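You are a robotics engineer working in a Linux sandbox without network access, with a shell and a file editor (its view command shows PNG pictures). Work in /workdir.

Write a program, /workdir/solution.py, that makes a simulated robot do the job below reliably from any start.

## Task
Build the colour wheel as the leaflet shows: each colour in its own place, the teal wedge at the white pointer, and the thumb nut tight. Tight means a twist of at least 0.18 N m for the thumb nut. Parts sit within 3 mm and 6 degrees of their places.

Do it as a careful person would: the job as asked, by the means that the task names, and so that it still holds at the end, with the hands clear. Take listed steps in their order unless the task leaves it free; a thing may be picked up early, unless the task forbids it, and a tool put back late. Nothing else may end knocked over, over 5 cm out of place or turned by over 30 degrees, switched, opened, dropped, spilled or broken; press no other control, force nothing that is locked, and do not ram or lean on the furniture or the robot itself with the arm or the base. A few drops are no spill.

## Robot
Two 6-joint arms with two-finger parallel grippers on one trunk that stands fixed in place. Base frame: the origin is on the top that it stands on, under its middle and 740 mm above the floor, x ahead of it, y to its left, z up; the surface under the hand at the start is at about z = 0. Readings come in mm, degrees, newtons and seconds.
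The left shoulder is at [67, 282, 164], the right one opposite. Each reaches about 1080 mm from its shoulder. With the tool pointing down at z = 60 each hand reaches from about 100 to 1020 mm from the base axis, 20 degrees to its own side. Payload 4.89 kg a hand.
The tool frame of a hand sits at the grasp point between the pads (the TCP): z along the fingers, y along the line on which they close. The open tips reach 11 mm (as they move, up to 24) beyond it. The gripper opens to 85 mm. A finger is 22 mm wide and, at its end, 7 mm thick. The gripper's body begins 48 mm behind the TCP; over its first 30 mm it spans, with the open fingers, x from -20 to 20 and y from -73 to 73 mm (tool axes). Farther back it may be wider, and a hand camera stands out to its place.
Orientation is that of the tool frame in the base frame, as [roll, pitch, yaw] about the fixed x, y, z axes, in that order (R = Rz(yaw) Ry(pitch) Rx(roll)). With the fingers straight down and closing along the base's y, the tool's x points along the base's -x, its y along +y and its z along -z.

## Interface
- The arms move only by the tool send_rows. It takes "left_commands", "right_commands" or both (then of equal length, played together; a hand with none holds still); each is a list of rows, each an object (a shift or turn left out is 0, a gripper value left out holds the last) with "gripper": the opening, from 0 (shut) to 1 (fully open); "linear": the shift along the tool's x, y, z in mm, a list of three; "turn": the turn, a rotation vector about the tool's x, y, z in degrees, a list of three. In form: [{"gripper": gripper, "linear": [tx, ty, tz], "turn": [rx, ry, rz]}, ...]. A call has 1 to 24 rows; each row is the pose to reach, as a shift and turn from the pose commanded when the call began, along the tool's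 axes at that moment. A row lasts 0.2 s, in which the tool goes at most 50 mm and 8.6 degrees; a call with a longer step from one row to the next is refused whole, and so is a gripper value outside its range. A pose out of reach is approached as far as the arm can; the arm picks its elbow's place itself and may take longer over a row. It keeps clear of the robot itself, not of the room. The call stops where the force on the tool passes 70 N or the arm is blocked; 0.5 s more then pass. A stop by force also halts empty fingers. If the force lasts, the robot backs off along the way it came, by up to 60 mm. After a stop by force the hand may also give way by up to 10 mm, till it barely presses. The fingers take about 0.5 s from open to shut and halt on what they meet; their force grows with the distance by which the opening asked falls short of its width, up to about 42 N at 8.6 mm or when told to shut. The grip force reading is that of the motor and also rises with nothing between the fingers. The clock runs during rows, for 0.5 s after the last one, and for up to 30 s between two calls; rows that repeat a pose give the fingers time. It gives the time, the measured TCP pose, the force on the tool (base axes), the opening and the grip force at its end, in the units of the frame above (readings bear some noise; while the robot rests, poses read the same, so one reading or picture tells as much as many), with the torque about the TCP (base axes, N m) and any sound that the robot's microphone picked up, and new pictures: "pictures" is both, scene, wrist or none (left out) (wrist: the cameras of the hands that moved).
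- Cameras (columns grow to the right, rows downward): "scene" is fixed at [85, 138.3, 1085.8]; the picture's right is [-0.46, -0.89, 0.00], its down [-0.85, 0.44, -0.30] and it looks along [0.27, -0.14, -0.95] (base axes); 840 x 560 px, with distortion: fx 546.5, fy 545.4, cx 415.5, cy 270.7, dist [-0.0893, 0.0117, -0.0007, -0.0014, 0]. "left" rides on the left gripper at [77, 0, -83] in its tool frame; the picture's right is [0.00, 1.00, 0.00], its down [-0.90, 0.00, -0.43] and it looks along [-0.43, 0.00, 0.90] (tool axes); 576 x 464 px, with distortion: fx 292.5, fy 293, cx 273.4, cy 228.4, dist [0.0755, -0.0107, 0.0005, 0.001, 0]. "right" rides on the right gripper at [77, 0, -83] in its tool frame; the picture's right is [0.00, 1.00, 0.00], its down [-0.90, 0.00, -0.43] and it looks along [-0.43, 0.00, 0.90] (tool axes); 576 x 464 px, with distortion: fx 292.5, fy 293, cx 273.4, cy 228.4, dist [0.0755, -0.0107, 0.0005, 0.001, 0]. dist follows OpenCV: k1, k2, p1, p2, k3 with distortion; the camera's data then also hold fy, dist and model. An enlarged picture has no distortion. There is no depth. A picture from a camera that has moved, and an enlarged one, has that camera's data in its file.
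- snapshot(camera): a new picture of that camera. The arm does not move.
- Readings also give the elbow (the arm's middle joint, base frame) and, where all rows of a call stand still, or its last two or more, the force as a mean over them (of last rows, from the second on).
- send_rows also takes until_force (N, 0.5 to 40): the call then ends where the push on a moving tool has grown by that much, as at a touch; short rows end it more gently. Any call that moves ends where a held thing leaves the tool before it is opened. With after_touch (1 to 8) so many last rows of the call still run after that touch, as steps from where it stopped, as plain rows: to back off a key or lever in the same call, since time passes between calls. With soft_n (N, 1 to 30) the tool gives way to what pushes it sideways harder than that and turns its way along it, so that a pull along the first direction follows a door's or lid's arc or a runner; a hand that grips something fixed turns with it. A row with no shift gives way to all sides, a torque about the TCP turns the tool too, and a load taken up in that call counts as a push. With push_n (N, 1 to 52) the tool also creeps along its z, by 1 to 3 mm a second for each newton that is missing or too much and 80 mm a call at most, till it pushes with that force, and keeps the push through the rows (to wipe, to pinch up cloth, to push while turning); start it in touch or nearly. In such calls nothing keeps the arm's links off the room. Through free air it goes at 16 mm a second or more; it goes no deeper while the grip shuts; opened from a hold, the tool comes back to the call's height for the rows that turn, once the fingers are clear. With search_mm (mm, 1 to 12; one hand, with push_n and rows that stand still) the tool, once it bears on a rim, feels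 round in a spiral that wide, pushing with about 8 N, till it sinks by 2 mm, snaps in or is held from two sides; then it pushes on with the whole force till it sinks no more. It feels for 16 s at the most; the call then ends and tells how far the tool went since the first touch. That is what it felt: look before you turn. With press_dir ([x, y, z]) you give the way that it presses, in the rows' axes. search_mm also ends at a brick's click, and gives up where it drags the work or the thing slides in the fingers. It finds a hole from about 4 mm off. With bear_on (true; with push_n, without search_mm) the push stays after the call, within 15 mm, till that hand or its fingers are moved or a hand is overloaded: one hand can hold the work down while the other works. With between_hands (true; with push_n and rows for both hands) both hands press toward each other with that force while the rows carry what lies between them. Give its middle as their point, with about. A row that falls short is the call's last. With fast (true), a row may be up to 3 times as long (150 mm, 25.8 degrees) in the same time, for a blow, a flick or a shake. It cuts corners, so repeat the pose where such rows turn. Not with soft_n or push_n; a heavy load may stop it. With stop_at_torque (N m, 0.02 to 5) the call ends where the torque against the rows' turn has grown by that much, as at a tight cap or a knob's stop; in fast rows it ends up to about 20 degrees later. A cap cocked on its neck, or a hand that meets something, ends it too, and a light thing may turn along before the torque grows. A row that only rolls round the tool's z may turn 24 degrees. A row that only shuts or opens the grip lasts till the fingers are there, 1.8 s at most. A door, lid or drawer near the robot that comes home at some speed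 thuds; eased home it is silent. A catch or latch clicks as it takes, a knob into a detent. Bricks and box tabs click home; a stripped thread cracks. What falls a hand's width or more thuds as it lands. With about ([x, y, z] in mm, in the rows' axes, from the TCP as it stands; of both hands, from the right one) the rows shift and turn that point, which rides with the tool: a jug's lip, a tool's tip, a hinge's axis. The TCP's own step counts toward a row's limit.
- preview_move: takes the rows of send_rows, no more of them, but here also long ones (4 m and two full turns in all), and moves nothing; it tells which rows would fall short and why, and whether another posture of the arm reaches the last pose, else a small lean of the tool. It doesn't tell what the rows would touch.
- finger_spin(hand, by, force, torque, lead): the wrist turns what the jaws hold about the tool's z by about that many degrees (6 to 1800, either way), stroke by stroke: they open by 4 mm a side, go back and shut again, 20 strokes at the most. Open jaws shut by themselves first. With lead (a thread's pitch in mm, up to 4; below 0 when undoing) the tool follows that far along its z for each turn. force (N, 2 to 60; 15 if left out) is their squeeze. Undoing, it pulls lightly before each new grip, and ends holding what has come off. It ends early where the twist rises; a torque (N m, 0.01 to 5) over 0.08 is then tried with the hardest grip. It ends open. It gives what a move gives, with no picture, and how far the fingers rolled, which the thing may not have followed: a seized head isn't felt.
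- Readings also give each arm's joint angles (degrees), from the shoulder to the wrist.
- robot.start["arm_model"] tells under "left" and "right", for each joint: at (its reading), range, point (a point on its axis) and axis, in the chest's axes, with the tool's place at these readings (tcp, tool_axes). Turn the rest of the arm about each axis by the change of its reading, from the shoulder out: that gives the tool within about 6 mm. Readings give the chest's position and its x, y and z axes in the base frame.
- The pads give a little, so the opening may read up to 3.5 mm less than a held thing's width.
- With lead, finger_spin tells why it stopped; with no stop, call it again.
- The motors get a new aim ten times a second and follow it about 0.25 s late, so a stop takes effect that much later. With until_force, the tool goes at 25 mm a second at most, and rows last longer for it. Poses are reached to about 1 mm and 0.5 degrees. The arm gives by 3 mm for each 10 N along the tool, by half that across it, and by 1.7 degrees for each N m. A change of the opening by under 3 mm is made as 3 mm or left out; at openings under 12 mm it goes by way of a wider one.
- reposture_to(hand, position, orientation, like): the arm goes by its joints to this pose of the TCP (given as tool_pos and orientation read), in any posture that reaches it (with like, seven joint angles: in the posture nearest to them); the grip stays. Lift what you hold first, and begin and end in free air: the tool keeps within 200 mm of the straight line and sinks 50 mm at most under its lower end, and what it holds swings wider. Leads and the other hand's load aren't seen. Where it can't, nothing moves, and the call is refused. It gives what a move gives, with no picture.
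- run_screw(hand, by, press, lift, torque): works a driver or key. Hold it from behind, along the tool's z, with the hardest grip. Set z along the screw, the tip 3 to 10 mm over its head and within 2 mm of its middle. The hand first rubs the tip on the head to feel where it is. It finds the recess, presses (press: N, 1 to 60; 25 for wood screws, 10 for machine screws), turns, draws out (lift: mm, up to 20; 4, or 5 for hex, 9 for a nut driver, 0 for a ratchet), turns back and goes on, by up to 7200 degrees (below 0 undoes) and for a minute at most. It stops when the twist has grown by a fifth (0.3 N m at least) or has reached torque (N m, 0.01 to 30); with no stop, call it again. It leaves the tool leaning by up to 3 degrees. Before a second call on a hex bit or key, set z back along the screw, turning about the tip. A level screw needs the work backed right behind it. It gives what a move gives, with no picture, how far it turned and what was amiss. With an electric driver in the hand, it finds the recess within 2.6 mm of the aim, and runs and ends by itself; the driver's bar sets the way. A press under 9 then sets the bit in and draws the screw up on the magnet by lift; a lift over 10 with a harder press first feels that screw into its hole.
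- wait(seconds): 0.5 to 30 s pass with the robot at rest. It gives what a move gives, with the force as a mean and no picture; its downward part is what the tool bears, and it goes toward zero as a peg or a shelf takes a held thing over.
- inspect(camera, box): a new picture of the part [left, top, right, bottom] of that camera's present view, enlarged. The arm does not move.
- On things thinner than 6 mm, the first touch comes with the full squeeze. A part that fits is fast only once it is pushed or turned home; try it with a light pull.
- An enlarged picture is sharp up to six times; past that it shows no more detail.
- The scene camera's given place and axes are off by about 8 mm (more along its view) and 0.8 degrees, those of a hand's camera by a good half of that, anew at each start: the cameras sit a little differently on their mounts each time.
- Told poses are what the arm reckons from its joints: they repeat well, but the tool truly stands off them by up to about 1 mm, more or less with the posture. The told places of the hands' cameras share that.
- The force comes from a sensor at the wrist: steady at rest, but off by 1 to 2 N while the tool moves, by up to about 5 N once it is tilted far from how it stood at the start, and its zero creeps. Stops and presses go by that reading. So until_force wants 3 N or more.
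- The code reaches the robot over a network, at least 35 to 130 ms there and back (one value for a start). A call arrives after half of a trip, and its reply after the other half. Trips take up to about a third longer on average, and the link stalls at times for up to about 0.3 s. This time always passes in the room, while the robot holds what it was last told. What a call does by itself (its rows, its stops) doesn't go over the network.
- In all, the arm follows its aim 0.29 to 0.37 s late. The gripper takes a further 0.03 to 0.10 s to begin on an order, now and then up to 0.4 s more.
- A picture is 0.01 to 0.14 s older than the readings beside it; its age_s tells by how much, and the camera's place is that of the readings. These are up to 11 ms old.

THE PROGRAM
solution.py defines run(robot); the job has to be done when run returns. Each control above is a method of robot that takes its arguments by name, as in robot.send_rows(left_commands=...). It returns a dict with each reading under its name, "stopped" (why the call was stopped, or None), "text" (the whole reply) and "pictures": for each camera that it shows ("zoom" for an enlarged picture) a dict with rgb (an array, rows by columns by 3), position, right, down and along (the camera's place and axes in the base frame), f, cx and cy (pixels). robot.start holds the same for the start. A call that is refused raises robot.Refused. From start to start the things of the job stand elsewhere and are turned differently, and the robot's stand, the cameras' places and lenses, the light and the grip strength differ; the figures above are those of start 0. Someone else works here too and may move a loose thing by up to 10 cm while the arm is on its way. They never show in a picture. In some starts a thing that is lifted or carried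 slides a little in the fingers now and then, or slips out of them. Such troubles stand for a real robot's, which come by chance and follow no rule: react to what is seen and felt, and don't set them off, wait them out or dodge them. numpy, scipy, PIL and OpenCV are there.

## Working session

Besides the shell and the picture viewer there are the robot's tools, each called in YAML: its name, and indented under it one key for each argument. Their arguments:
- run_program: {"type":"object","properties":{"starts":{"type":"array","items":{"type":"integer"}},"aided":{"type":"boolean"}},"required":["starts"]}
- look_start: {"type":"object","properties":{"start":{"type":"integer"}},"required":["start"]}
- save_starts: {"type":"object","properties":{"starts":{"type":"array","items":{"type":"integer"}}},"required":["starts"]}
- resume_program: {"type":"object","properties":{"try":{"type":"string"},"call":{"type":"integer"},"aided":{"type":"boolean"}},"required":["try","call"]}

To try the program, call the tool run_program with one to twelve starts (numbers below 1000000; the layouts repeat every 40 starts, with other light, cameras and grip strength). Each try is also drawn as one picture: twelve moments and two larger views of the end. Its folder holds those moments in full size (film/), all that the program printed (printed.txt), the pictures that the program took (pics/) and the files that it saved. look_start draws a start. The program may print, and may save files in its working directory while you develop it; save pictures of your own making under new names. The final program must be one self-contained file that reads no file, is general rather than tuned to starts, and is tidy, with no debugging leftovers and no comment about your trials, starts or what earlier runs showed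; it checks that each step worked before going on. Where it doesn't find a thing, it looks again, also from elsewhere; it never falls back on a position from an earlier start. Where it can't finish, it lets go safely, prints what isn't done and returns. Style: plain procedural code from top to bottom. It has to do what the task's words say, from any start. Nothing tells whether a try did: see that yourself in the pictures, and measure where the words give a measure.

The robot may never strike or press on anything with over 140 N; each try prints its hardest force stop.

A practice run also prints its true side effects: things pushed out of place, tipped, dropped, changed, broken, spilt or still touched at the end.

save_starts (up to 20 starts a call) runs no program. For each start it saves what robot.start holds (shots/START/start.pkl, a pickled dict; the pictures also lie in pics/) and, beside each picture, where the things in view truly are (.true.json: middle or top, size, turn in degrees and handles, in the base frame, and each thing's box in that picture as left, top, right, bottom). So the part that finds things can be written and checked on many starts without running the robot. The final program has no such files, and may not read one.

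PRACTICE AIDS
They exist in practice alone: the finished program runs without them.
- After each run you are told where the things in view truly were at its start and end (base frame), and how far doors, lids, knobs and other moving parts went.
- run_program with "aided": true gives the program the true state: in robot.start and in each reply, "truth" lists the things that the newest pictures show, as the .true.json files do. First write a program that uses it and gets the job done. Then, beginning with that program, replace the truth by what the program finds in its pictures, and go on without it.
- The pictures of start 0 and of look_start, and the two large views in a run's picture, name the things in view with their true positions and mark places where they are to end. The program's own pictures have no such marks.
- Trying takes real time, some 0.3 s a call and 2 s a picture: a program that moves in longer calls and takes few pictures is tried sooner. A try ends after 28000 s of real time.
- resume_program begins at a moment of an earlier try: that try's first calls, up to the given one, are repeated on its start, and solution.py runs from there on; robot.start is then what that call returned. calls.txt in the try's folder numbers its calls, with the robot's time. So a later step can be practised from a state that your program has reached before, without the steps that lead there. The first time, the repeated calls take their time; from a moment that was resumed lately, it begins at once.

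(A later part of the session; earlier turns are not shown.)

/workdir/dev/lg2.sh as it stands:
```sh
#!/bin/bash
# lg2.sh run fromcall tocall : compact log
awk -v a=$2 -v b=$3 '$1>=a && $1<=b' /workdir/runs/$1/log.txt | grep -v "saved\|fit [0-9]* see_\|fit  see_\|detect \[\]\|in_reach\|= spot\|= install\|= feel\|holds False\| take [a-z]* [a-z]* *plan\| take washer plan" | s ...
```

resume_program:
  try: "028_start258"
  call: 723

```text
start 258: the program ran to its end; ended at 1666 s after 492 calls; force stops 0; side effects: none; picture: runs/036_start258/film.png
truly, at the start (base frame, mm): teal wedge middle [183.0, -72.0, 22.0], turned -147.0 degrees; navy wedge middle [285.0, 436.0, 28.0], turned -177.0 degrees; plum wedge middle [358.0, -44.0, 28.0], turned -110.0 degrees; pink wedge middle [362.0, 430.0, 28.0], turned 90.0 degrees; red wedge middle [258.0, 50.0, 28.0], turned -80.0 degrees; coral wedge middle [458.0, 430.0, 28.0], turned -90.0 degrees; mustard wedge middle [358.0, 49.0, 28.0], turned -65.0 degrees; cream wedge middle [158.0, 571.0, 16.0], turned 36.0 degrees; brown wedge middle [462.0, 50.0, 28.0], turned 90.0 degrees; sage wedge middle [358.0, 525.0, 28.0], turned -80.0 degrees; white sample disc middle [322.0, 662.0, 23.0], turned 82.0 degrees; grey sample disc middle [263.0, 646.0, 23.0], turned 1.0 degrees; black sample disc middle [445.0, 620.0, 23.0], turned -90.0 degrees; gold sample disc middle [460.0, 525.0, 23.0], turned -90.0 degrees; hub plate middle [465.0, -60.0, 21.0], turned -90.0 degrees; steel washer middle [330.0, -145.0, 22.0], turned -90.0 degrees
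truly, at the end (base frame, mm): teal wedge middle [419.0, 240.0, 52.0], turned -91.0 degrees; navy wedge middle [407.0, 202.0, 52.0], turned -126.0 degrees; plum wedge middle [375.0, 180.0, 52.0], turned -162.0 degrees; pink wedge middle [336.0, 179.0, 52.0], turned 163.0 degrees; red wedge middle [305.0, 203.0, 52.0], turned 126.0 degrees; coral wedge middle [293.0, 240.0, 52.0], turned 90.0 degrees; mustard wedge middle [304.0, 278.0, 52.0], turned 54.0 degrees; cream wedge middle [336.0, 301.0, 52.0], turned 18.0 degrees; brown wedge middle [376.0, 301.0, 52.0], turned -18.0 degrees; sage wedge middle [407.0, 278.0, 52.0], turned -54.0 degrees; white sample disc middle [451.0, 336.0, 47.0], turned 25.0 degrees; grey sample disc middle [451.0, 144.0, 47.0], turned -93.0 degrees; black sample disc middle [259.0, 145.0, 47.0], turned -169.0 degrees; gold sample disc middle [259.0, 335.0, 47.0], turned -112.0 degrees; hub plate middle [356.0, 240.0, 59.0], turned -62.0 degrees; steel washer middle [288.0, 214.0, 52.0], turned 1.0 degrees
was 1 188; was 1 85; was 1 76; was 0 301;
```

```bash
cd /workdir; ls; ls dev; wc -l dev/src/*.py; cat solution.py; cd dev; W=200 ./lg2.sh 036_start258 0 492 | head -200
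```

```text
dev
pics
runs
shots
solution.py
start0
__pycache__
a.png
an1.py
build.py
col0.py
col1.py
col2.py
cs.py
cw.py
cw_old.py
dd.py
dd2.py
dd2_0.pkl
dd2_1.pkl
dd3.py
det.pkl
drops.py
ed.py
fv.py
ga.py
gb.py
gc.py
gd.py
gd2.py
gd3.py
guard.py
guardB.pkl
kin0.py
leaf.py
lg.sh
lg2.sh
lib0.py
log.txt
m0.png
m1.png
m2.png
m3.png
meas.py
meas2.py
mo.py
mont.py
mv.py
n1.py
n2.py
nutexp.py
par0.pkl
par1.pkl
par2.pkl
pl.py
pl2.py
pl3.py
plan1.py
sol_dev.py
src
src_v1
src_v2
src_v3
src_v4
src_v5
src_v6
src_v7
stack.py
t1.py
t10.py
t11.py
t12.py
t13.py
t14.py
t15.out
t15.py
t16.out
t16.py
t17.py
t18.py
t2.py
t3.py
t4.pkl
t4.py
t5.py
t6.py
t7.py
t8.py
t9.py
tb.pkl
tb0.py
tb1.py
tb2.py
tb3.py
tb4.py
tb5.py
tb6.py
tb7.py
tr.py
tumble.py
tv.py
wrap.py
  190 dev/src/a_kit.py
  267 dev/src/b_arm.py
   82 dev/src/c_pictures.py
  352 dev/src/d_fit.py
  200 dev/src/e_search.py
  314 dev/src/f_handling.py
  111 dev/src/g_job.py
 1516 total
import os,sys
os.environ.setdefault('OMP_NUM_THREADS','1'); os.environ.setdefault('OPENBLAS_NUM_THREADS','1')
sys.path.insert(0,'/workdir/dev')
import stack
def run(robot): stack.resumed(robot,2,0,6)
 4 1001.5 put_down left nut[ 207.9 -151.6 25.5]t0 s0.76 c[-39. 9. 26.] 0
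 10 1007.1 ! send_rows touch row 13 F [-1.2, -0.4, 1.2] P [434.3, 491.6, 47.8] w 29.9
 13 1014.3 = put_down None 
 13 1014.3 install washer
 13 1014.3 spot washer [355.4 239.6 70.2] 210 170 0.15
 17 1018.1 = detect [washer[356.2 239.7 70. ]t0 s0.73 c[ 8. -13. -18.]] 
 17 1018.1 slide_out washer[356.2 239.7 70. ]t0 s0.73 c[ 8. -13. -18.]
 17 1018.1 = slide_out False 
 17 1018.1 = plan_grasp plan(left cost 12 rest None w24 lean 0 U[ -9. 320. 93. 0. 90. 88.]) cpu1.7
 21 1023.6 fit 5 take washer s0.77 d [0.31 0.01 0.11] r [-0. 0. 0.]
 33 1039.9 = take False 
 33 1039.9 spot washer [356.5 239.7 70.1] 210 170 0.15
 37 1044.9 = detect [washer[357.3 239.5 68.7]t0 s0.75 c[-20. -11. -17.]] 
 37 1044.9 slide_out washer[357.3 239.5 68.7]t0 s0.75 c[-20. -11. -17.]
 37 1044.9 = slide_out False 
 37 1044.9 = plan_grasp plan(left cost 527 rest None w24 lean 12 U[ -8. 322. 93. 12. 89. -6.]) cpu1.6
 41 1049.7 fit 8 take washer s0.80 d [-0.33 -0.06 0.32] r [ 0. -0. -0.]
 51 1063.2 = take True 
 57 1069.3 DROPPED washer [-13. 41. 72.]
 57 1069.3 spot washer [341.8 280.5 46. ] 210 170 0.15
 61 1074.2 = detect [washer[339.4 281.6 54.8]t17 s0.80 c[ -0. -13. -17.]] 
 61 1074.2 slide_out washer[339.4 281.6 54.8]t17 s0.80 c[ -0. -13. -17.]
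 65 1079.2 ! send_rows touch row 18 F [-1.3, -0.7, 1.5] P [339.4, 280.9, 82.5] w 0.0
 69 1091.0 = slide_out True 
 69 1091.0 spot washer [339.4 281.6 54.8] 210 170 0.15
 73 1094.2 = detect [washer[223.2 219.4 14. ]t0 s0.42 c[ 16. -3. -13.]] 
 73 1094.2 = detect [washer[315.2 298.2 54.4]t0 s0.68 c[ 53. -17. -24.], washer[249.8 227.2 46. ]t18 s0.48 c[ 32. -10. -16.]] 
 73 1094.2 slide_out washer[315.2 298.2 54.4]t0 s0.68 c[ 53. -17. -24.]
 77 1099.4 ! send_rows touch row 18 F [-1.8, -0.3, 0.7] P [315.0, 297.9, 80.6] w 0.0
 81 1109.4 = slide_out True 
 81 1109.4 spot washer [315.2 298.2 54.4] 210 170 0.15
 85 1115.2 = detect [washer[311.3 304.6 52.1]t0 s0.85 c[-20. -9. -15.]] 
 85 1115.2 slide_out washer[311.3 304.6 52.1]t0 s0.85 c[-20. -9. -15.]
 89 1120.4 ! send_rows touch row 18 F [-1.2, -0.5, 2.1] P [311.0, 304.9, 77.3] w 0.0
 93 1129.7 = slide_out True 
 93 1129.7 spot washer [404.2 620.5 20. ] 360 380 0.25
 97 1134.0 spot washer [224.2 619.7 20. ] 360 380 0.25
 101 1138.2 spot washer [404.9 440.5 20. ] 360 380 0.25
 105 1142.6 spot washer [224.9 439.7 20. ] 360 380 0.25
 109 1146.8 spot washer [405.8 240.5 20. ] 360 380 0.25
 113 1151.4 = detect [washer[230.7 218.8 14. ]t0 s0.38 c[ -3. -5. -12.], washer[230.3 195.3 14. ]t0 s0.35 c[ 4. -6. -12.]] 
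 113 1151.4 = detect [washer[304.3 311.5 55.9]t0 s0.79 c[ 42. -16. -22.]] 
 113 1151.4 spot washer [304.3 311.5 55.9] 210 170 0.25
 117 1155.8 = detect [washer[303.3 312.2 54. ]t0 s0.79 c[ 18. -13. -17.]] 
 117 1155.8 slide_out washer[303.3 312.2 54. ]t0 s0.79 c[ 18. -13. -17.]
 117 1155.8 = slide_out False 
 117 1155.8 = plan_grasp plan(left cost 20 rest None w24 lean 0 U[ 6. 230. 77. -0. 90. 70.]) cpu1.5
 121 1161.3 fit 30 take washer s0.88 d [-0.16 -0.1 -0.28] r [ 0. 0. -0.]
 131 1174.7 = take True 
 133 1176.8 put_in left washer
 146 1191.8 home_in 2 [ 0.25 0.09 -0.16]
 147 1191.8 ! send_rows touch row 16 F [-1.0, -0.3, 1.4] P [355.1, 239.9, 91.9] w 24.0
 148 1197.0 = put_in True 
 154 1202.3 fit 36 shows_seated washer s0.86 d [0.85 0.14 0.01] r [-0. -0. 0.]
 154 1202.3 RESULT washer True
 154 1202.3 install washer
 154 1202.3 spot washer [355.5 239.6 70.1] 210 170 0.15
 158 1205.8 = detect [washer[357. 239.5 69.2]t0 s0.75 c[-37. -9. -15.]] 
 158 1205.8 slide_out washer[357. 239.5 69.2]t0 s0.75 c[-37. -9. -15.]
 158 1205.8 = slide_out False 
 158 1205.8 = plan_grasp plan(left cost 25 rest None w24 lean 12 U[ -8. 322. 94. 12. 89. -4.]) cpu1.3
 162 1210.4 fit 39 take washer s0.79 d [-0.53 0. 0.04] r [0. 0. 0.]
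 172 1224.0 = take True 
 178 1229.9 DROPPED washer [-25. -18. 72.]
 178 1229.9 spot washer [330.1 220.9 46. ] 210 170 0.15
 182 1234.8 = detect [washer[329.2 220.6 57.7]t0 s0.89 c[ 15. -12. -17.]] 
 182 1234.8 slide_out washer[329.2 220.6 57.7]t0 s0.89 c[ 15. -12. -17.]
 182 1234.8 = slide_out False 
 182 1234.8 = plan_grasp plan(left cost 12 rest None w24 lean 0 U[-13. 307. 80. 0. 90. 100.]) cpu1.2
 186 1239.5 fit 42 take washer s0.92 d [-0.16 0.14 0.31] r [-0. 0. 0.]
 196 1253.6 = take True 
 198 1255.6 put_in left washer
 213 1273.1 home_in 3 [-0.03 -0.2 0.3 ]
 214 1273.1 ! send_rows touch row 6 F [-2.1, -0.6, 1.0] P [355.4, 238.7, 107.0] w 22.0
 216 1276.1 ! send_rows SANK [-0.4, 1.4, -0.1] F [-0.7, -1.1, 1.3] P [355.0, 240.0, 93.1] w 22.0
 216 1282.1 press 2 dz -14.1 base [-0.8 0.8 68.4]
 216 1282.1 = put_in True 
 222 1287.4 fit 48 shows_seated washer s0.94 d [0.35 0.48 0.04] r [-0. 0. 0.]
 222 1287.4 RESULT washer True
 222 1287.4 install washer
 222 1287.4 spot washer [355.5 239.6 70.2] 210 170 0.15
 226 1290.5 = detect [washer[355.9 239.8 69.9]t0 s0.74 c[ 5. -12. -16.]] 
 226 1290.5 slide_out washer[355.9 239.8 69.9]t0 s0.74 c[ 5. -12. -16.]
 226 1290.5 = slide_out False 
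 226 1290.5 = plan_grasp plan(left cost 516 rest None w24 lean 0 U[ -9. 320. 93. 0. 90. 75.]) cpu2.2
 230 1296.0 fit 51 take washer s0.71 d [-0. 0.51 -0.03] r [ 0. 0. -0.]
 240 1309.2 = take True 
 248 1317.3 DROPPED washer [36. 13. 72.]
 248 1317.3 spot washer [391.1 252.6 46. ] 210 170 0.15
 252 1321.8 = detect [washer[392.4 252.4 57.2]t0 s0.85 c[-19. -11. -16.]] 
 252 1321.8 slide_out washer[392.4 252.4 57.2]t0 s0.85 c[-19. -11. -16.]
 252 1321.8 = slide_out False 
 252 1321.8 = plan_grasp plan(left cost 12 rest None w24 lean 0 U[ -6. 347. 80. -0. 90. -22.]) cpu1.5
 256 1326.6 fit 54 take washer s0.88 d [-0.14 0.26 -0.08] r [0. 0. 0.]
 266 1341.0 = take True 
 268 1343.1 put_in left washer
 280 1353.9 home_in 1 [-0.16 0.18 0.06]
 281 1353.9 ! send_rows touch row 16 F [-1.2, -0.5, 1.6] P [356.0, 240.3, 91.7] w 24.0
 282 1358.8 = put_in True 
 288 1364.2 fit 60 shows_seated washer s0.94 d [ 0.18 0.19 -0. ] r [-0. 0. 0.]
 288 1364.2 RESULT washer True
 288 1364.2 install washer
 288 1364.2 spot washer [355.8 239.5 70. ] 210 170 0.15
 292 1367.3 = detect [washer[356.4 239.6 69.2]t0 s0.70 c[-36. -9. -15.]] 
 292 1367.3 slide_out washer[356.4 239.6 69.2]t0 s0.70 c[-36. -9. -15.]
 292 1367.3 = slide_out False 
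 292 1367.3 = plan_grasp plan(left cost 551 rest None w24 lean 12 U[ -5. 314. 94. 11. 86. -21.]) cpu1.8
 296 1372.5 fit 63 take washer s0.74 d [-0.47 -0.13 0.1 ] r [ 0. -0. -0.]
 306 1385.9 = take True 
 312 1392.0 DROPPED washer [-66. -27. 72.]
 312 1392.0 spot washer [289.8 211.7 46. ] 210 170 0.15
 316 1395.9 = detect [washer[288.6 214.3 51.6]t0 s0.92 c[-41. -5. -11.]] 
 316 1395.9 slide_out washer[288.6 214.3 51.6]t0 s0.92 c[-41. -5. -11.]
 320 1401.1 ! send_rows touch row 16 F [-1.5, -0.7, 2.2] P [288.1, 214.3, 84.5] w 0.0
 324 1410.7 = slide_out True 
 324 1410.7 spot washer [288.6 214.3 51.6] 210 170 0.15
 328 1416.3 = detect [washer[235.7 208.8 14. ]t0 s0.43 c[-16. -2. -11.]] 
 328 1416.3 = detect [washer[288.6 214.7 54.3]t0 s0.84 c[ 9. -13. -17.]] 
 328 1416.3 slide_out washer[288.6 214.7 54.3]t0 s0.84 c[ 9. -13. -17.]
 332 1422.2 ! send_rows touch row 17 F [-1.4, -0.7, 2.0] P [288.4, 214.5, 84.5] w 0.0
 336 1431.7 = slide_out True 
 336 1431.7 spot washer [288.6 214.7 54.3] 210 170 0.15
 340 1434.9 = detect [washer[226.6 226.6 14. ]t0 s0.41 c[-13. -0. -11.]] 
 340 1434.9 = detect [washer[289.1 213.8 54.8]t0 s0.68 c[ 42. -16. -22.]] 
 340 1434.9 slide_out washer[289.1 213.8 54.8]t0 s0.68 c[ 42. -16. -22.]
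 344 1440.4 ! send_rows touch row 17 F [-1.5, -0.8, 2.4] P [289.1, 213.7, 84.7] w 0.0
 348 1450.4 = slide_out True 
 348 1450.4 spot washer [289.1 213.8 54.8] 210 170 0.15
 352 1453.4 = detect [washer[231.6 193.8 14. ]t0 s0.36 c[-11. -3. -12.]] 
 352 1453.4 = detect [washer[289. 214.9 55.1]t0 s0.83 c[ 37. -15. -22.]] 
 352 1453.4 slide_out washer[289. 214.9 55.1]t0 s0.83 c[ 37. -15. -22.]
 356 1458.3 ! send_rows touch row 17 F [-1.5, -0.9, 2.2] P [289.1, 215.1, 84.2] w 0.0
 360 1468.1 = slide_out True 
 360 1468.1 spot washer [404.2 620.5 20. ] 360 380 0.25
 364 1473.0 spot washer [224.2 619.7 20. ] 360 380 0.25
 368 1477.2 spot washer [404.9 440.5 20. ] 360 380 0.25
 372 1481.8 spot washer [224.9 439.7 20. ] 360 380 0.25
 376 1486.1 spot washer [405.8 240.5 20. ] 360 380 0.25
 380 1490.5 = detect [washer[225.9 221.6 14. ]t0 s0.43 c[ -3. -6. -12.]] 
 380 1490.5 = detect [washer[286.8 213.5 50.6]t0 s0.52 c[ 38. -15. -22.]] 
 380 1490.5 spot washer [225.8 239.7 20. ] 360 380 0.25
 384 1495.1 = detect [washer[288.5 214.2 56.5]t0 s0.79 c[ 12. -13. -17.]] 
 384 1495.1 spot washer [288.5 214.2 56.5] 210 170 0.25
 388 1500.0 = detect [washer[228.7 202.4 14. ]t0 s0.37 c[ -8. -3. -12.]] 
 388 1500.0 = detect [washer[289.6 213.6 55. ]t0 s0.72 c[ 36. -16. -22.], washer[246.4 225.5 44.4]t25 s0.45 c[ 3. -6. -12.]] 
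 388 1500.0 slide_out washer[289.6 213.6 55. ]t0 s0.72 c[ 36. -16. -22.]
 392 1505.0 ! send_rows touch row 17 F [-2.2, -0.7, 2.1] P [289.0, 213.4, 84.7] w 0.0
 396 1515.0 = slide_out True 
 396 1515.0 spot washer [289.6 213.6 55. ] 210 170 0.15
 400 1520.4 = detect [washer[288.6 214. 52.5]t0 s0.90 c[-50. -5. -13.]] 
 400 1520.4 slide_out washer[288.6 214. 52.5]t0 s0.90 c[-50. -5. -13.]
 404 1527.1 ! send_rows touch row 16 F [-2.1, -1.0, 1.7] P [288.9, 213.9, 84.7] w 0.0
 408 1536.7 = slide_out True 
 408 1536.7 spot washer [288.6 214. 52.5] 210 170 0.15
 412 1540.4 = detect [washer[288.8 214.3 51.2]t0 s0.95 c[-48. -5. -13.]] 
 412 1540.4 slide_out washer[288.8 214.3 51.2]t0 s0.95 c[-48. -5. -13.]
 416 1546.0 ! send_rows touch row 15 F [-1.9, -0.1, 2.1] P [288.4, 213.8, 84.6] w 0.0
 420 1555.6 = slide_out True 
 420 1555.6 spot washer [288.8 214.3 51.2] 210 170 0.15
 424 1561.7 = detect [washer[288.7 213.5 53.8]t0 s0.72 c[ 10. -14. -18.], washer[248.3 222.3 47.7]t26 s0.46 c[ -9. -6. -11.]] 
 424 1561.7 slide_out washer[288.7 213.5 53.8]t0 s0.72 c[ 10. -14. -18.]
 428 1569.7 ! send_rows touch row 16 F [-1.7, -0.5, 1.7] P [288.9, 213.5, 84.4] w 0.0
 432 1579.3 = slide_out True 
 432 1579.3 spot washer [288.7 213.5 53.8] 210 170 0.15
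 436 1583.3 = detect [washer[288.6 214.1 53.2]t0 s0.87 c[-22. -9. -15.]] 
 436 1583.3 slide_out washer[288.6 214.1 53.2]t0 s0.87 c[-22. -9. -15.]
 440 1588.8 ! send_rows touch row 16 F [-2.0, -0.6, 2.1] P [289.1, 213.7, 84.6] w 0.0
 444 1598.3 = slide_out True 
 444 1598.3 spot washer [404.2 620.5 20. ] 360 380 0.25
 448 1603.2 spot washer [224.2 619.7 20. ] 360 380 0.25
 452 1607.3 spot washer [404.9 440.5 20. ] 360 380 0.25
 456 1611.9 spot washer [224.9 439.7 20. ] 360 380 0.25
 460 1615.8 spot washer [405.8 240.5 20. ] 360 380 0.25
 464 1620.5 spot washer [225.8 239.7 20. ] 360 380 0.25
 468 1625.2 = detect [washer[289.3 213.8 50.7]t0 s0.84 c[-34. -6. -14.]] 
 468 1625.2 spot washer [289.3 213.8 50.7] 210 170 0.25
 472 1631.6 = detect [washer[228.2 206.3 14. ]t0 s0.38 c[-13. -2. -13.]] 
 472 1631.6 = detect [washer[289.3 213.5 54.2]t0 s0.68 c[ 31. -15. -20.], washer[248.8 222.6 47.9]t26 s0.43 c[ 5. -8. -14.]] 
 472 1631.6 slide_out washer[289.3 213.5 54.2]t0 s0.68 c[ 31. -15. -20.]
 476 1638.3 ! send_rows touch row 17 F [-2.3, -0.9, 2.1] P [289.4, 213.9, 84.4] w 0.0
 480 1648.2 = slide_out True 
 480 1648.2 spot washer [289.3 213.5 54.2] 210 170 0.15
 484 1651.6 = detect [washer[288.7 213.9 51.9]t0 s0.79 c[-21. -11. -18.]] 
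 484 1651.6 slide_out washer[288.7 213.9 51.9]t0 s0.79 c[-21. -11. -18.]
 488 1656.2 ! send_rows touch row 15 F [-1.9, -1.2, 1.9] P [288.4, 213.8, 84.6] w 0.0
 492 1666.0 = slide_out True 
 492 1666.0 spot washer [288.7 213.9 51.9] 210 170 0.15
 492 1666.0 spot washer [288.7 213.9 51.9] 360 380 0.25
 492 1666.0 spot washer [288.7 213.9 51.9] 360 380 0.25
 492 1666.0 spot washer [225.8 239.7 20. ] 360 380 0.25
 492 1666.0 spot washer [316.2 140.1 20. ] 360 380 0.25
 492 1666.0 spot washer [405.8 240.5 20. ] 360 380 0.25
 492 1666.0 spot washer [315.4 340.1 20. ] 360 380 0.25
 492 1666.0 spot washer [226.7 39.7 20. ] 360 380 0.25
 492 1666.0 spot washer [116.2 139.2 20. ] 360 380 0.25
 492 1666.0 spot washer [406.7 40.5 20. ] 360 380 0.25
 492 1666.0 spot washer [115.4 339.2 20. ] 360 380 0.25
 492 1666.0 spot washer [224.9 439.7 20. ] 360 380 0.25
 492 1666.0 spot washer [404.9 440.5 20. ] 360 380 0.25
 492 1666.0 spot washer [317.1 -49.9 20. ] 360 380 0.25
```

```bash
cd /workdir/dev; cat src/a_kit.py src/b_arm.py
```

```text
"""Builds the colour wheel: ten wedges, four discs, the hub plate, the washer and the thumb nut.

Every thing is found by fitting the edges of its known shape to a picture. Lengths are in mm and
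angles in degrees; a pose is a 4x4 matrix, in the robot's base frame unless said otherwise.
"""
from itertools import islice
from types import SimpleNamespace as Record

import cv2
import numpy as np
from numpy.linalg import inv, norm
from scipy.fft import fft2, ifft2
from scipy.optimize import least_squares, linear_sum_assignment
from scipy.spatial.transform import Rotation

S = Record()  # the robot, and all that has been learnt about the room in this run
X, Y, Z = np.eye(3)
TIME_LIMIT = 4000  # seconds after which nothing more is begun


# ---------------------------------------------------------------- geometry

def pose(shift=(0, 0, 0), turn=(0, 0, 0)):
    """The pose, or poses, with this shift and this rotation vector."""
    shift, turn = np.broadcast_arrays(np.asarray(shift, float), np.asarray(turn, float))
    result = np.tile(np.eye(4), shift.shape[:-1] + (1, 1))
    matrices = Rotation.from_rotvec(np.radians(turn.reshape(-1, 3))).as_matrix()
    result[..., :3, :3] = matrices.reshape(shift.shape + (3,))
    result[..., :3, 3] = shift
    return result


def turns(axis, angles):
    return pose(turn=np.multiply.outer(angles, axis))


def up(height):
    return pose(np.multiply.outer(height, Z))


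def turn_of(poses):
    return np.degrees(Rotation.from_matrix(poses[..., :3, :3]).as_rotvec())


def tilt_of(poses):
    return np.degrees(np.arccos(np.clip(poses[..., 2, 2], -1, 1)))


def apply(poses, points):
    return points @ np.swapaxes(poses[..., :3, :3], -1, -2) + poses[..., None, :3, 3]


def dot(a, b):
    return np.einsum("...i,...i", a, b)


def unit(vectors):
    return vectors / np.maximum(norm(vectors, axis=-1, keepdims=True), 1e-9)


def spoke(angles):
    """Level unit vectors at these angles from the x axis."""
    angles = np.radians(angles)
    return np.multiply.outer(np.cos(angles), X) + np.multiply.outer(np.sin(angles), Y)


def segment_distance(points, a, b):
    along = np.clip(dot(points - a, b - a) / dot(b - a, b - a), 0, 1)
    return norm(points - a - along[..., None] * (b - a), axis=-1)


# ---------------------------------------------------------------- the kit's shapes

def edge_rows(points, wall, cap, rounding=0.0, crease=1.0):
    """Edge samples: point, the normals of its two faces, rounding, and its weight as a crease."""
    ones = np.ones((len(points), 1))
    return np.hstack([points, wall * ones, cap * ones, rounding * ones, crease * ones])


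def prism(corners, low, high, round_top=0.0, round_foot=0.0, crease=0.3):
    """A convex upright prism: its bounding planes, its edge samples and its corners."""
    following = np.roll(corners, -1, axis=0)
    middles, walls = (corners + following) / 2, unit(np.cross(following - corners, Z))
    planes = np.vstack([np.c_[walls, dot(walls, middles)], [0, 0, 1, high], [0, 0, -1, -low]])
    edges = [edge_rows(middles + high * Z, walls, Z, round_top, crease)]
    if round_foot is not None:
        edges.append(edge_rows(middles + low * Z, walls, -Z, round_foot, crease))
    before = np.roll(walls, 1, axis=0)
    bent = dot(before, walls) < 0.9999
    for height in np.arange(low + 3, high - round_top - 1, 2.5):
        edges.append(edge_rows(corners[bent] + height * Z, walls[bent], before[bent], crease=0))
    return Record(planes=planes, edges=np.vstack(edges),
                  corners=np.vstack([corners + low * Z, corners + high * Z]))


def cylinder(radius, low, high, *rest):
    count = int(np.clip(2.5 * radius, 28, 60))
    corners = radius / np.cos(np.pi / count) * spoke(np.arange(count) * 360 / count)
    return prism(corners, low, high, *rest)


def block(x0, x1, y0, y1, low, high):
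    return prism(np.array([[x0, y0, 0], [x1, y0, 0], [x1, y1, 0], [x0, y1, 0]], float), low, high)


def ring(radius, height, angles, outward=1, cap=Z, centre=(0, 0, 0), crease=1.0):
    """Edge samples of a flat face's round border: its outline, or a hole with outward -1."""
    return edge_rows(centre + radius * spoke(angles) + height * Z, outward * spoke(angles), cap, 0, crease)


def shape(prisms, *more_edges, **facts):
    corners = np.vstack([piece.corners for piece in prisms])
    middle = (corners.min(0) + corners.max(0)) / 2
    return Record(solids=[piece.planes for piece in prisms], corners=corners, middle=middle,
                  radius=norm(corners - middle, axis=1).max(),
                  edges=np.vstack([piece.edges for piece in prisms] + list(more_edges)), **facts)


def wedge_outline():
    """Seen from above: the knob is at the origin and the wide end lies along x."""
    arc = 97.0 * spoke(np.linspace(-17.15, 17.15, 13)) - 65.0 * X
    left, right = np.array([-37.0, 7.63, 0]), np.array([-37.0, -7.63, 0])
    return np.vstack([arc[:-1], np.linspace(arc[-1], left, 15)[:-1],
                      np.linspace(left, right, 5)[:-1], np.linspace(right, arc[0], 15)[:-1]])


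def wheel_shape():
    """The wheel's base, with the origin on the table under the stud and x toward the pointer."""
    result = shape([block(-125, 125, -125, 125, 12, 36), cylinder(105, 36, 43.5), cylinder(26, 43, 50), cylinder(4, 50, 84)]
                   + [block(x - 19, x + 19, y - 19, y + 19, 36, 43.5) for x, y in CORNERS])
    edges = [ring(26, 49.6, np.arange(0, 360, 10)),
             ring(98.4, 43.5, np.add.outer(36 * np.arange(10), np.linspace(-12, 12, 7)).ravel(), -1)]
    for angle in 18 + 36 * np.arange(10):
        for side in spoke([angle - 90, angle + 90]):
            points = np.outer(np.linspace(38, 90, 7), spoke(angle)) + 1.25 * side + 43.3 * Z
            edges.append(edge_rows(points, side, Z))
    for radius, step, centre in [(104.95, 3, 0 * Z)] + [(22.53, 12, (x, y, 0)) for x, y in CORNERS]:
        edges.append(ring(radius, 43.5, np.arange(0, 360, step), centre=centre, crease=0.2))
        edges.append(ring(radius, 36, np.arange(0, 360, step), cap=-Z, centre=centre))
    for side, (x, y) in zip(spoke([0, 90, 180, 270]), CORNERS):
        points = np.outer(np.linspace(-115, 115, 36), np.cross(Z, side)) + 125.3 * side + 37.3 * Z
        edges.append(edge_rows(points, side, Z, 4.3, 0))
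        edges.append(ring(18.2, 43.5, np.arange(0, 360, 15), -1, centre=(x, y, 0)))
    result.edges = np.vstack(edges)
    return result


# The parts in the leaflet's order: kind, tones beside the wooden board (see find_at) in
# hundredths, and how much the lightness varies with light and sheen.
KIT = {
    "teal wedge": ("wedge", (-1, -69, -21), 12), "navy wedge": ("wedge", (-24, -32, -43), 12),
    "plum wedge": ("wedge", (-26, 24, -41), 12), "pink wedge": ("wedge", (32, 12, -23), 12),
    "red wedge": ("wedge", (-28, 63, -15), 12), "coral wedge": ("wedge", (17, 28, 0), 12),
    "mustard wedge": ("wedge", (12, 0, 39), 12), "cream wedge": ("wedge", (32, -9, -8), 12),
    "brown wedge": ("wedge", (-32, 9, -8), 12), "sage wedge": ("wedge", (-1, -36, 11), 12),
    "white disc": ("disc", (40, -13, -17), 14), "grey disc": ("disc", (-6, -17, -20), 14),
    "black disc": ("disc", (-63, -13, -19), 14), "gold disc": ("disc", (4, 4, 31), 14),
    "hub plate": ("hub", (31, -13, -10), 14), "washer": ("washer", (10, -13, -17), 30),
    "thumb nut": ("nut", (-35, 8, 27), 30),
}
# Their seats, with x toward the pointer: the wedges go clockwise from it, the discs into the corner rings.
CORNERS = [(96, 96), (96, -96), (-96, -96), (-96, 96)]
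SEATS = dict(zip(KIT, [turns(Z, -36 * k) @ pose((66, 0, 36)) for k in range(10)]
                 + [pose((x, y, 36)) for x, y in CORNERS] + [pose(height * Z) for height in (50, 68, 72)]))

# A grip is (the end of the part that the hand comes from, width, how deep the pads may go).
HOLE, KNOB = np.arange(0, 360, 20), cylinder(7.5, 14, 31, 2.1, None, 0.6)
SHAPES = {
    "wedge": shape([prism(wedge_outline(), 0, 14, 1.1, 0.8), KNOB], grips=[(1, 15, 16.5)]),
    "knob": shape([KNOB]),
    "disc": shape([cylinder(18, 0, 22, 2.4, 0.4)], grips=[(1, 36, 10), (-1, 36, 13)]),
    "hub": shape([cylinder(40, 0, 4.7, 1.0), cylinder(15, 4.7, 18, 1.0, None)], ring(4.5, 18, HOLE, -1),
                 grips=[(1, 30, 7)]),
    "washer": shape([cylinder(12, 0, 4, 0, None, 1)], ring(4.5, 4, HOLE, -1),
                    grips=[(1, 24, -3.5), (1, 24, 0.9)]),
    "nut": shape([cylinder(14.64, 16.2, 26.9, 1.0, 0.3), cylinder(8.9, 0, 16.2, 0, 0)],
                 ring(4, 0, HOLE, -1, -Z), grips=[(1, 30, 15), (-1, 18, 14)]),
    "wheel": wheel_shape(),
}
BOARD_TOP, STAND_TOP = 12.0, 20.0  # the washer waits on a small stand
BOARD = block(-150, 160, -425, 425, 0, BOARD_TOP).planes  # about the place where the wheel is first found


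def depth_outside(planes, points):
    """About how far the points lie outside a convex solid; below zero inside it."""
    return (points @ planes[:, :3].T - planes[:, 3]).max(-1)


def middle_of(thing):
    return apply(thing.pose, SHAPES[thing.kind].middle)[0]


# ---------------------------------------------------------------- the arms and what they may hit
# A posture is (swing of the arm, reach, height of the TCP, pitch, splay and roll of the wrist).

SIDE = {"left": 1.0, "right": -1.0}
OTHER = {"left": "right", "right": "left"}
LINK_RADII = np.array([62, 65, 50, 55, 38, 40, 40, 40, 85, 87])
DOWN = turns(Y, 180)


def postures_of(hand, tools):
    """The postures that put the tool at these poses."""
    side, x, z = SIDE[hand], tools[..., :3, 0], tools[..., :3, 2]
    tcp = tools[..., :3, 3] - (60, 420 * side, 0)
    wrist = tcp - 242 * z
    offset = np.arcsin(np.minimum(134 / norm(wrist[..., :2], axis=-1), 1))
    swing = np.degrees(np.arctan2(wrist[..., 1], wrist[..., 0]) + side * offset)
    out, inward = spoke(swing), spoke(swing - 90 * side)
    pitch = np.arctan2(-dot(z, out), -z[..., 2])
    back = np.sin(pitch)[..., None] * Z - np.cos(pitch)[..., None] * out
    angles = np.degrees([pitch, np.arccos(np.clip(dot(z, inward), -1, 1)),
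                         np.arctan2(dot(x, np.cross(z, back)), dot(x, back))])
    return np.stack([swing, dot(tcp, out), tcp[..., 2], *angles], -1)


def arm_at(hand, postures):
    """For each posture: the tool's pose, both ends of each link, and how far the joints are from their limits."""
    side, swing = SIDE[hand], postures[:, 0]
    pitch, splay, roll = np.radians(postures[:, 3:].T)[..., None]
    out, inward = spoke(swing), spoke(swing - 90 * side)
    back = np.sin(pitch) * Z - np.cos(pitch) * out
    z = np.cos(splay) * inward - np.sin(splay) * (np.sin(pitch) * out + np.cos(pitch) * Z)
    x = np.cos(roll) * back + np.sin(roll) * np.cross(z, back)
    foot = np.array([60, 420 * side, 164]) + 0 * out
    tcp = foot + postures[:, 1:2] * out + (134 + 242 * np.cos(splay)) * inward + (postures[:, 2:3] - 164) * Z
    tools = pose(tcp)
    tools[:, :3, :3] = np.stack([x, np.cross(z, x), z], -1)
    wrist3 = tcp - 242 * z
    wrist2 = wrist3 + 100 * back
    ahead, above = dot(wrist2 - foot, out), wrist2[:, 2] - 164
    bend = np.arccos(np.clip((ahead ** 2 + above ** 2 - 425 ** 2 - 392 ** 2) / (2 * 425 * 392), -1, 1))
    lift = np.arctan2(ahead, above) - np.arctan2(392 * np.sin(bend), 425 + 392 * np.cos(bend))
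    elbow = foot + 425 * (np.sin(lift)[:, None] * out + np.cos(lift)[:, None] * Z)
    links = np.array([(foot - 130 * Z, foot + 12 * Z), (foot + 38 * inward, foot + 158 * inward),
                      (foot + 138 * inward, elbow + 138 * inward), (elbow + 27 * inward, elbow + 147 * inward),
                      (elbow + 7 * inward, wrist2 - 127 * inward), (wrist2 - 147 * inward, wrist2),
                      (wrist2 + 20 * back, wrist3), (wrist3 - 20 * z, tcp - 95 * z), (tcp - 95 * z, tcp),
                      (foot - 131 * Z, foot - 129 * Z)])
    joints = np.c_[swing, np.degrees(np.c_[lift, bend, lift + bend - pitch[:, 0]]), postures[:, 4:],
                   dot(wrist3 - foot, out)]
    play = np.minimum(joints - (-166, -88, 22, -58, 25, -170, 70), (166, 105, 159, 265, 155, 170, 1000) - joints)
    return tools, links, play.min(1)


def tip_of(opening):
    """How far the fingertips reach beyond the TCP at this opening."""
    return 24.3 - 57 + np.sqrt(57 ** 2 - (opening / 2 - 5.2) ** 2)


def hand_balls(opening):
    """The gripper and its camera as balls (x, y, z, radius) in the tool's frame."""
    half, tip = opening / 2, tip_of(opening)
    finger = [(x, half + y, tip, 0) for x in (-11, -5.5, 0, 5.5, 11) for y in (0, 7)]
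    finger += [(x, half + 4, tip - z, 4) for x in (-7, 7) for z in (6, 13, 20, 28)]
    finger += [(0, half + 9, tip - 38, 14), (0, half + 20, tip - 52, 14), (0, 38 + half / 2, -45, 18),
               (0, 56, -72, 20), (0, 16, -72, 27)]
    finger = np.array(finger)
    return np.vstack([finger, finger * (1, -1, 1, 1), (83, 0, -93, 24), (55, 0, -105, 22), (-40, 0, -96, 26)])


def room_gap(points):
    """Distance to table, board, leaflet and wall, the shelf above, and the things beside the board."""
    if S.board is None:
        return points[..., 2] - 200
    local = apply(inv(S.board), points)
    x, y, z = np.moveaxis(local, -1, 0)
    beside = np.maximum(z - 260, (z + 2 * (500 + np.minimum(y, 60 - y))) / 2.24)
    return np.min([z, depth_outside(BOARD, local), 355 - x, 0.522 * z - 0.853 * (x - 165),
                   745 - z - 0.6 * np.maximum(x - 150, 0), beside], axis=0)


def gaps(hand, postures, opening, load=None, ignore=None, other=None):
    """For each posture: the least gap to the robot itself or to a joint's limit, and the least gap to all else.

    load holds the points of a carried part in the tool's frame; other is the other arm's posture.
    """
    tools, links, play = arm_at(hand, postures)
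    balls = hand_balls(opening)
    if load is not None:
        balls = np.vstack([balls, np.c_[load, np.zeros(len(load))]])
    share = np.linspace(0, 1, 7)[:, None]
    points = np.hstack([a[:, None] + share * (b - a)[:, None] for a, b in links[2:8]]
                       + [apply(tools, balls[:, :3])])
    radii = np.r_[np.repeat(LINK_RADII[2:8], 7), balls[:, 3]]

    def gap_to(a, b, radius, first=0):
        return (segment_distance(points[:, first:], a, b) - radii[first:]).min(1) - radius

    other_links = arm_at(OTHER[hand], (posture(OTHER[hand]) if other is None else other)[None])[1]
    own = [gap_to(*links[k][:, :, None], LINK_RADII[k], first)
           for k, first in ((0, 21), (1, 21), (2, 21), (4, 42), (9, 21))]
    own += [gap_to(*other_links[k], radius + 8 * (1 < k < 9)) for k, radius in enumerate(LINK_RADII)]
    own += [gap_to(0 * Z, 60 * Z, 45), gap_to(95 * Z - 100 * X, 95 * Z + 50 * X, 22),
            gap_to(83 * Z, 1090 * Z - 245 * X, 25)]
    points, radii = points[:, 7:], radii[7:]  # the upper arm never comes near the room
    rest = room_gap(points) - radii
    for thing in S.things.values():
        if thing is not ignore:
            near = norm(points - middle_of(thing), axis=-1) - radii < SHAPES[thing.kind].radius + 20
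            local = apply(inv(thing.pose), points[near])
            outside = np.min([depth_outside(planes, local) for planes in SHAPES[thing.kind].solids], axis=0)
            rest[near] = np.minimum(rest[near], outside - np.broadcast_to(radii, near.shape)[near])
    return np.min(own + [15 * play], axis=0), rest.min(1)


def parks(hand):
    """Postures that keep an arm out of the way; the last is swung back the farthest."""
    return np.array([[SIDE[hand] * swing, reach, 330, 0, 90, 0] for swing, reach in ((35, 340), (85, 340), (158, 420))])


def effort(hand, postures, opening, before, least=0.6, ignore=None):
    """How unhandy each posture is, coming from before: very much so if it may graze something, infinite if blocked."""
    own, rest = gaps(hand, postures, opening, ignore=ignore, other=parks(OTHER[hand])[-1])
    way = (np.abs(postures - before) * (0.05, 0.01, 0.01, 0.03, 0.03, 0.03)).sum(-1)
    stretch = np.maximum(postures[:, 1] - 450, 0) ** 2 / 4000
    cramped = np.maximum(45 - own, 0) ** 2 / 25 + 100 * np.maximum(10 - own, 0) + 3 * np.maximum(2 - rest, 0)
    graze = (rest < least) * (1500 + 300 * (least - rest))
    return np.where((own > 0) & (rest > least - 2.5), way + stretch + cramped + graze, np.inf)


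def sameness(hand, postures, tried):
    """A cost for postures that are much like those already tried, given as (hand, posture)."""
    return sum(40 * np.exp(-(((postures - old) / (8, 50, 30, 20, 20, 45)) ** 2).sum(-1))
               for who, old in tried if who == hand)


# ---------------------------------------------------------------- moving

def tool(hand):
    """The tool's pose as last read."""
    turn = Rotation.from_euler("xyz", S.now[hand + "_orientation"], degrees=True).as_rotvec()
    return pose(S.now[hand + "_tool_pos"], np.degrees(turn))


def posture(hand):
    return postures_of(hand, S.aim[hand])


def width(hand):
    return float(S.now[hand + "_grip_width"])


def settle():
    S.now = S.robot.wait(seconds=0.5)


def out_of_time():
    return S.now["t"] > TIME_LIMIT


def rows_for(hand, path):
    """The rows that lead through these poses; a turn goes on past half a circle without a jump."""
    rows, turn = [], 0 * Z
    for step in inv(S.aim[hand]) @ path:
        ways = turn_of(step) - np.outer((0, 360), unit(turn_of(step)))
        turn = ways[norm(ways - turn, axis=1).argmin()]
        rows.append({"linear": step[:3, 3].tolist(), "turn": turn.tolist()})
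    return rows


def arrived(hand):
    miss = inv(S.aim[hand]) @ tool(hand)
    return norm(miss[:3, 3]) < 6 and norm(turn_of(miss)) < 4


def send(hand, path, opening=None, **options):
    """Moves the tool through these poses, one row each. Tells whether it got to the last."""
    for first in range(0, len(path), 21):
        piece = path[first:first + 21]
        rows = rows_for(hand, piece)
        if opening is not None:
            rows[0]["gripper"] = float(np.clip(opening / 85, 0, 1))
        try:
            S.now = S.robot.send_rows(**{hand + "_commands": rows}, **options)
        except S.robot.Refused:
            return False
        S.aim[hand], stopped = piece[-1], S.now["stopped"]
        if stopped or not arrived(hand):
            settle()
        if stopped or not arrived(hand):
            S.aim[hand] = tool(hand)
            return False
    return True


def in_reach(hand, path):
    """Whether the robot itself finds that the tool can pass through these poses."""
    rows = rows_for(hand, path[np.linspace(len(path) - 1, 0, min(len(path), 24)).round().astype(int)[::-1]])
    try:
        return "every row is in reach" in S.robot.preview_move(**{hand + "_commands": rows})["text"]
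    except S.robot.Refused:
        return False


def line(start, goal, step):
    """Poses along the straight way from start to goal, at most step apart."""
    way = inv(start) @ goal
    count = int(max(norm(way[:3, 3]) / step, norm(turn_of(way)) / 7.5)) + 1
    share = np.arange(1, count + 1)[:, None] / count
    return start @ pose(share * way[:3, 3], share * turn_of(way))


def straight(hand, goal, step=30, opening=None, **options):
    return send(hand, line(S.aim[hand], goal, step), opening, **options)


def set_fingers(hand, opening):
    send(hand, np.array([S.aim[hand]] * 2), opening)


def sweep(hand, start, goal, step):
    """Postures from start to goal, so close together that the tool moves about step between them."""
    tools = arm_at(hand, np.linspace(start, goal, 21))[0]
    steps = inv(tools[:-1]) @ tools[1:]
    longest = max(norm(steps[:, :3, 3], axis=1).max(), 5.5 * norm(turn_of(steps), axis=1).max())
    return np.linspace(start, goal, int(20 * longest / step) + 2)


def free_ways(hand, goal, opening, load):
    """Paths of the tool to a posture that touch nothing: directly, over the top, or by some detour."""
    start, dice = posture(hand), np.random.default_rng(0)
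    thing, points = load or (None, None)
    own, rest = gaps(hand, np.array([start, goal]), opening, points, thing)
    need_own, need_rest = min(own.min() - 2, 30), min(rest.min() - 1, 10)
    routes = [[start, goal]]
    for rise in (20, 45, 90, 160, 260):
        top = min(start[2], goal[2]) + rise
        routes.append([start, *(np.r_[end[:2], max(end[2], top), end[3:]] for end in (start, goal)), goal])
    for _ in range(40):
        shift = dice.normal(size=6) * (25, 70, 0, 10, 10, 30) + (0, 50, dice.uniform(0, 150), 0, 0, 0)
        routes.append([start, (start + goal) / 2 + shift, goal])
        routes.append([start, start + shift, goal + shift, goal])
    for route in routes:
        legs = [(a, b) for a, b in zip(route, route[1:]) if norm(a - b) > 1e-6]
        own, rest = gaps(hand, np.vstack([goal] + [sweep(hand, *leg, 14) for leg in legs]), opening, points, thing)
        if own.min() > need_own and rest.min() > need_rest:
            yield [arm_at(hand, sweep(hand, *leg, 42))[0][1:] for leg in legs]


def travel(hand, goal, opening=None, load=None):
    """Takes the arm to a posture through free air. load is (a carried thing, its points in the tool's frame)."""
    for legs in islice(free_ways(hand, goal, max(width(hand), opening or 0), load), 16):
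        if not legs or in_reach(hand, np.vstack(legs)):
            return all(send(hand, leg, opening) for leg in legs)
    return False


def make_way(hand, postures):
    """Parks the other arm, if need be, so that this one can pass through the postures."""
    other, stops = OTHER[hand], [posture(hand), *postures]
    way = np.vstack([sweep(hand, a, b, 60) for a, b in zip(stops, stops[1:])])
    free = gaps(hand, way, 85, other=parks(other)[-1])[0]
    for k, park in enumerate([posture(other), *parks(other)]):
        if (gaps(hand, way, 85, other=park)[0] >= np.minimum(free, 70)).all():
            return k == 0 or travel(other, park)
    return False
```

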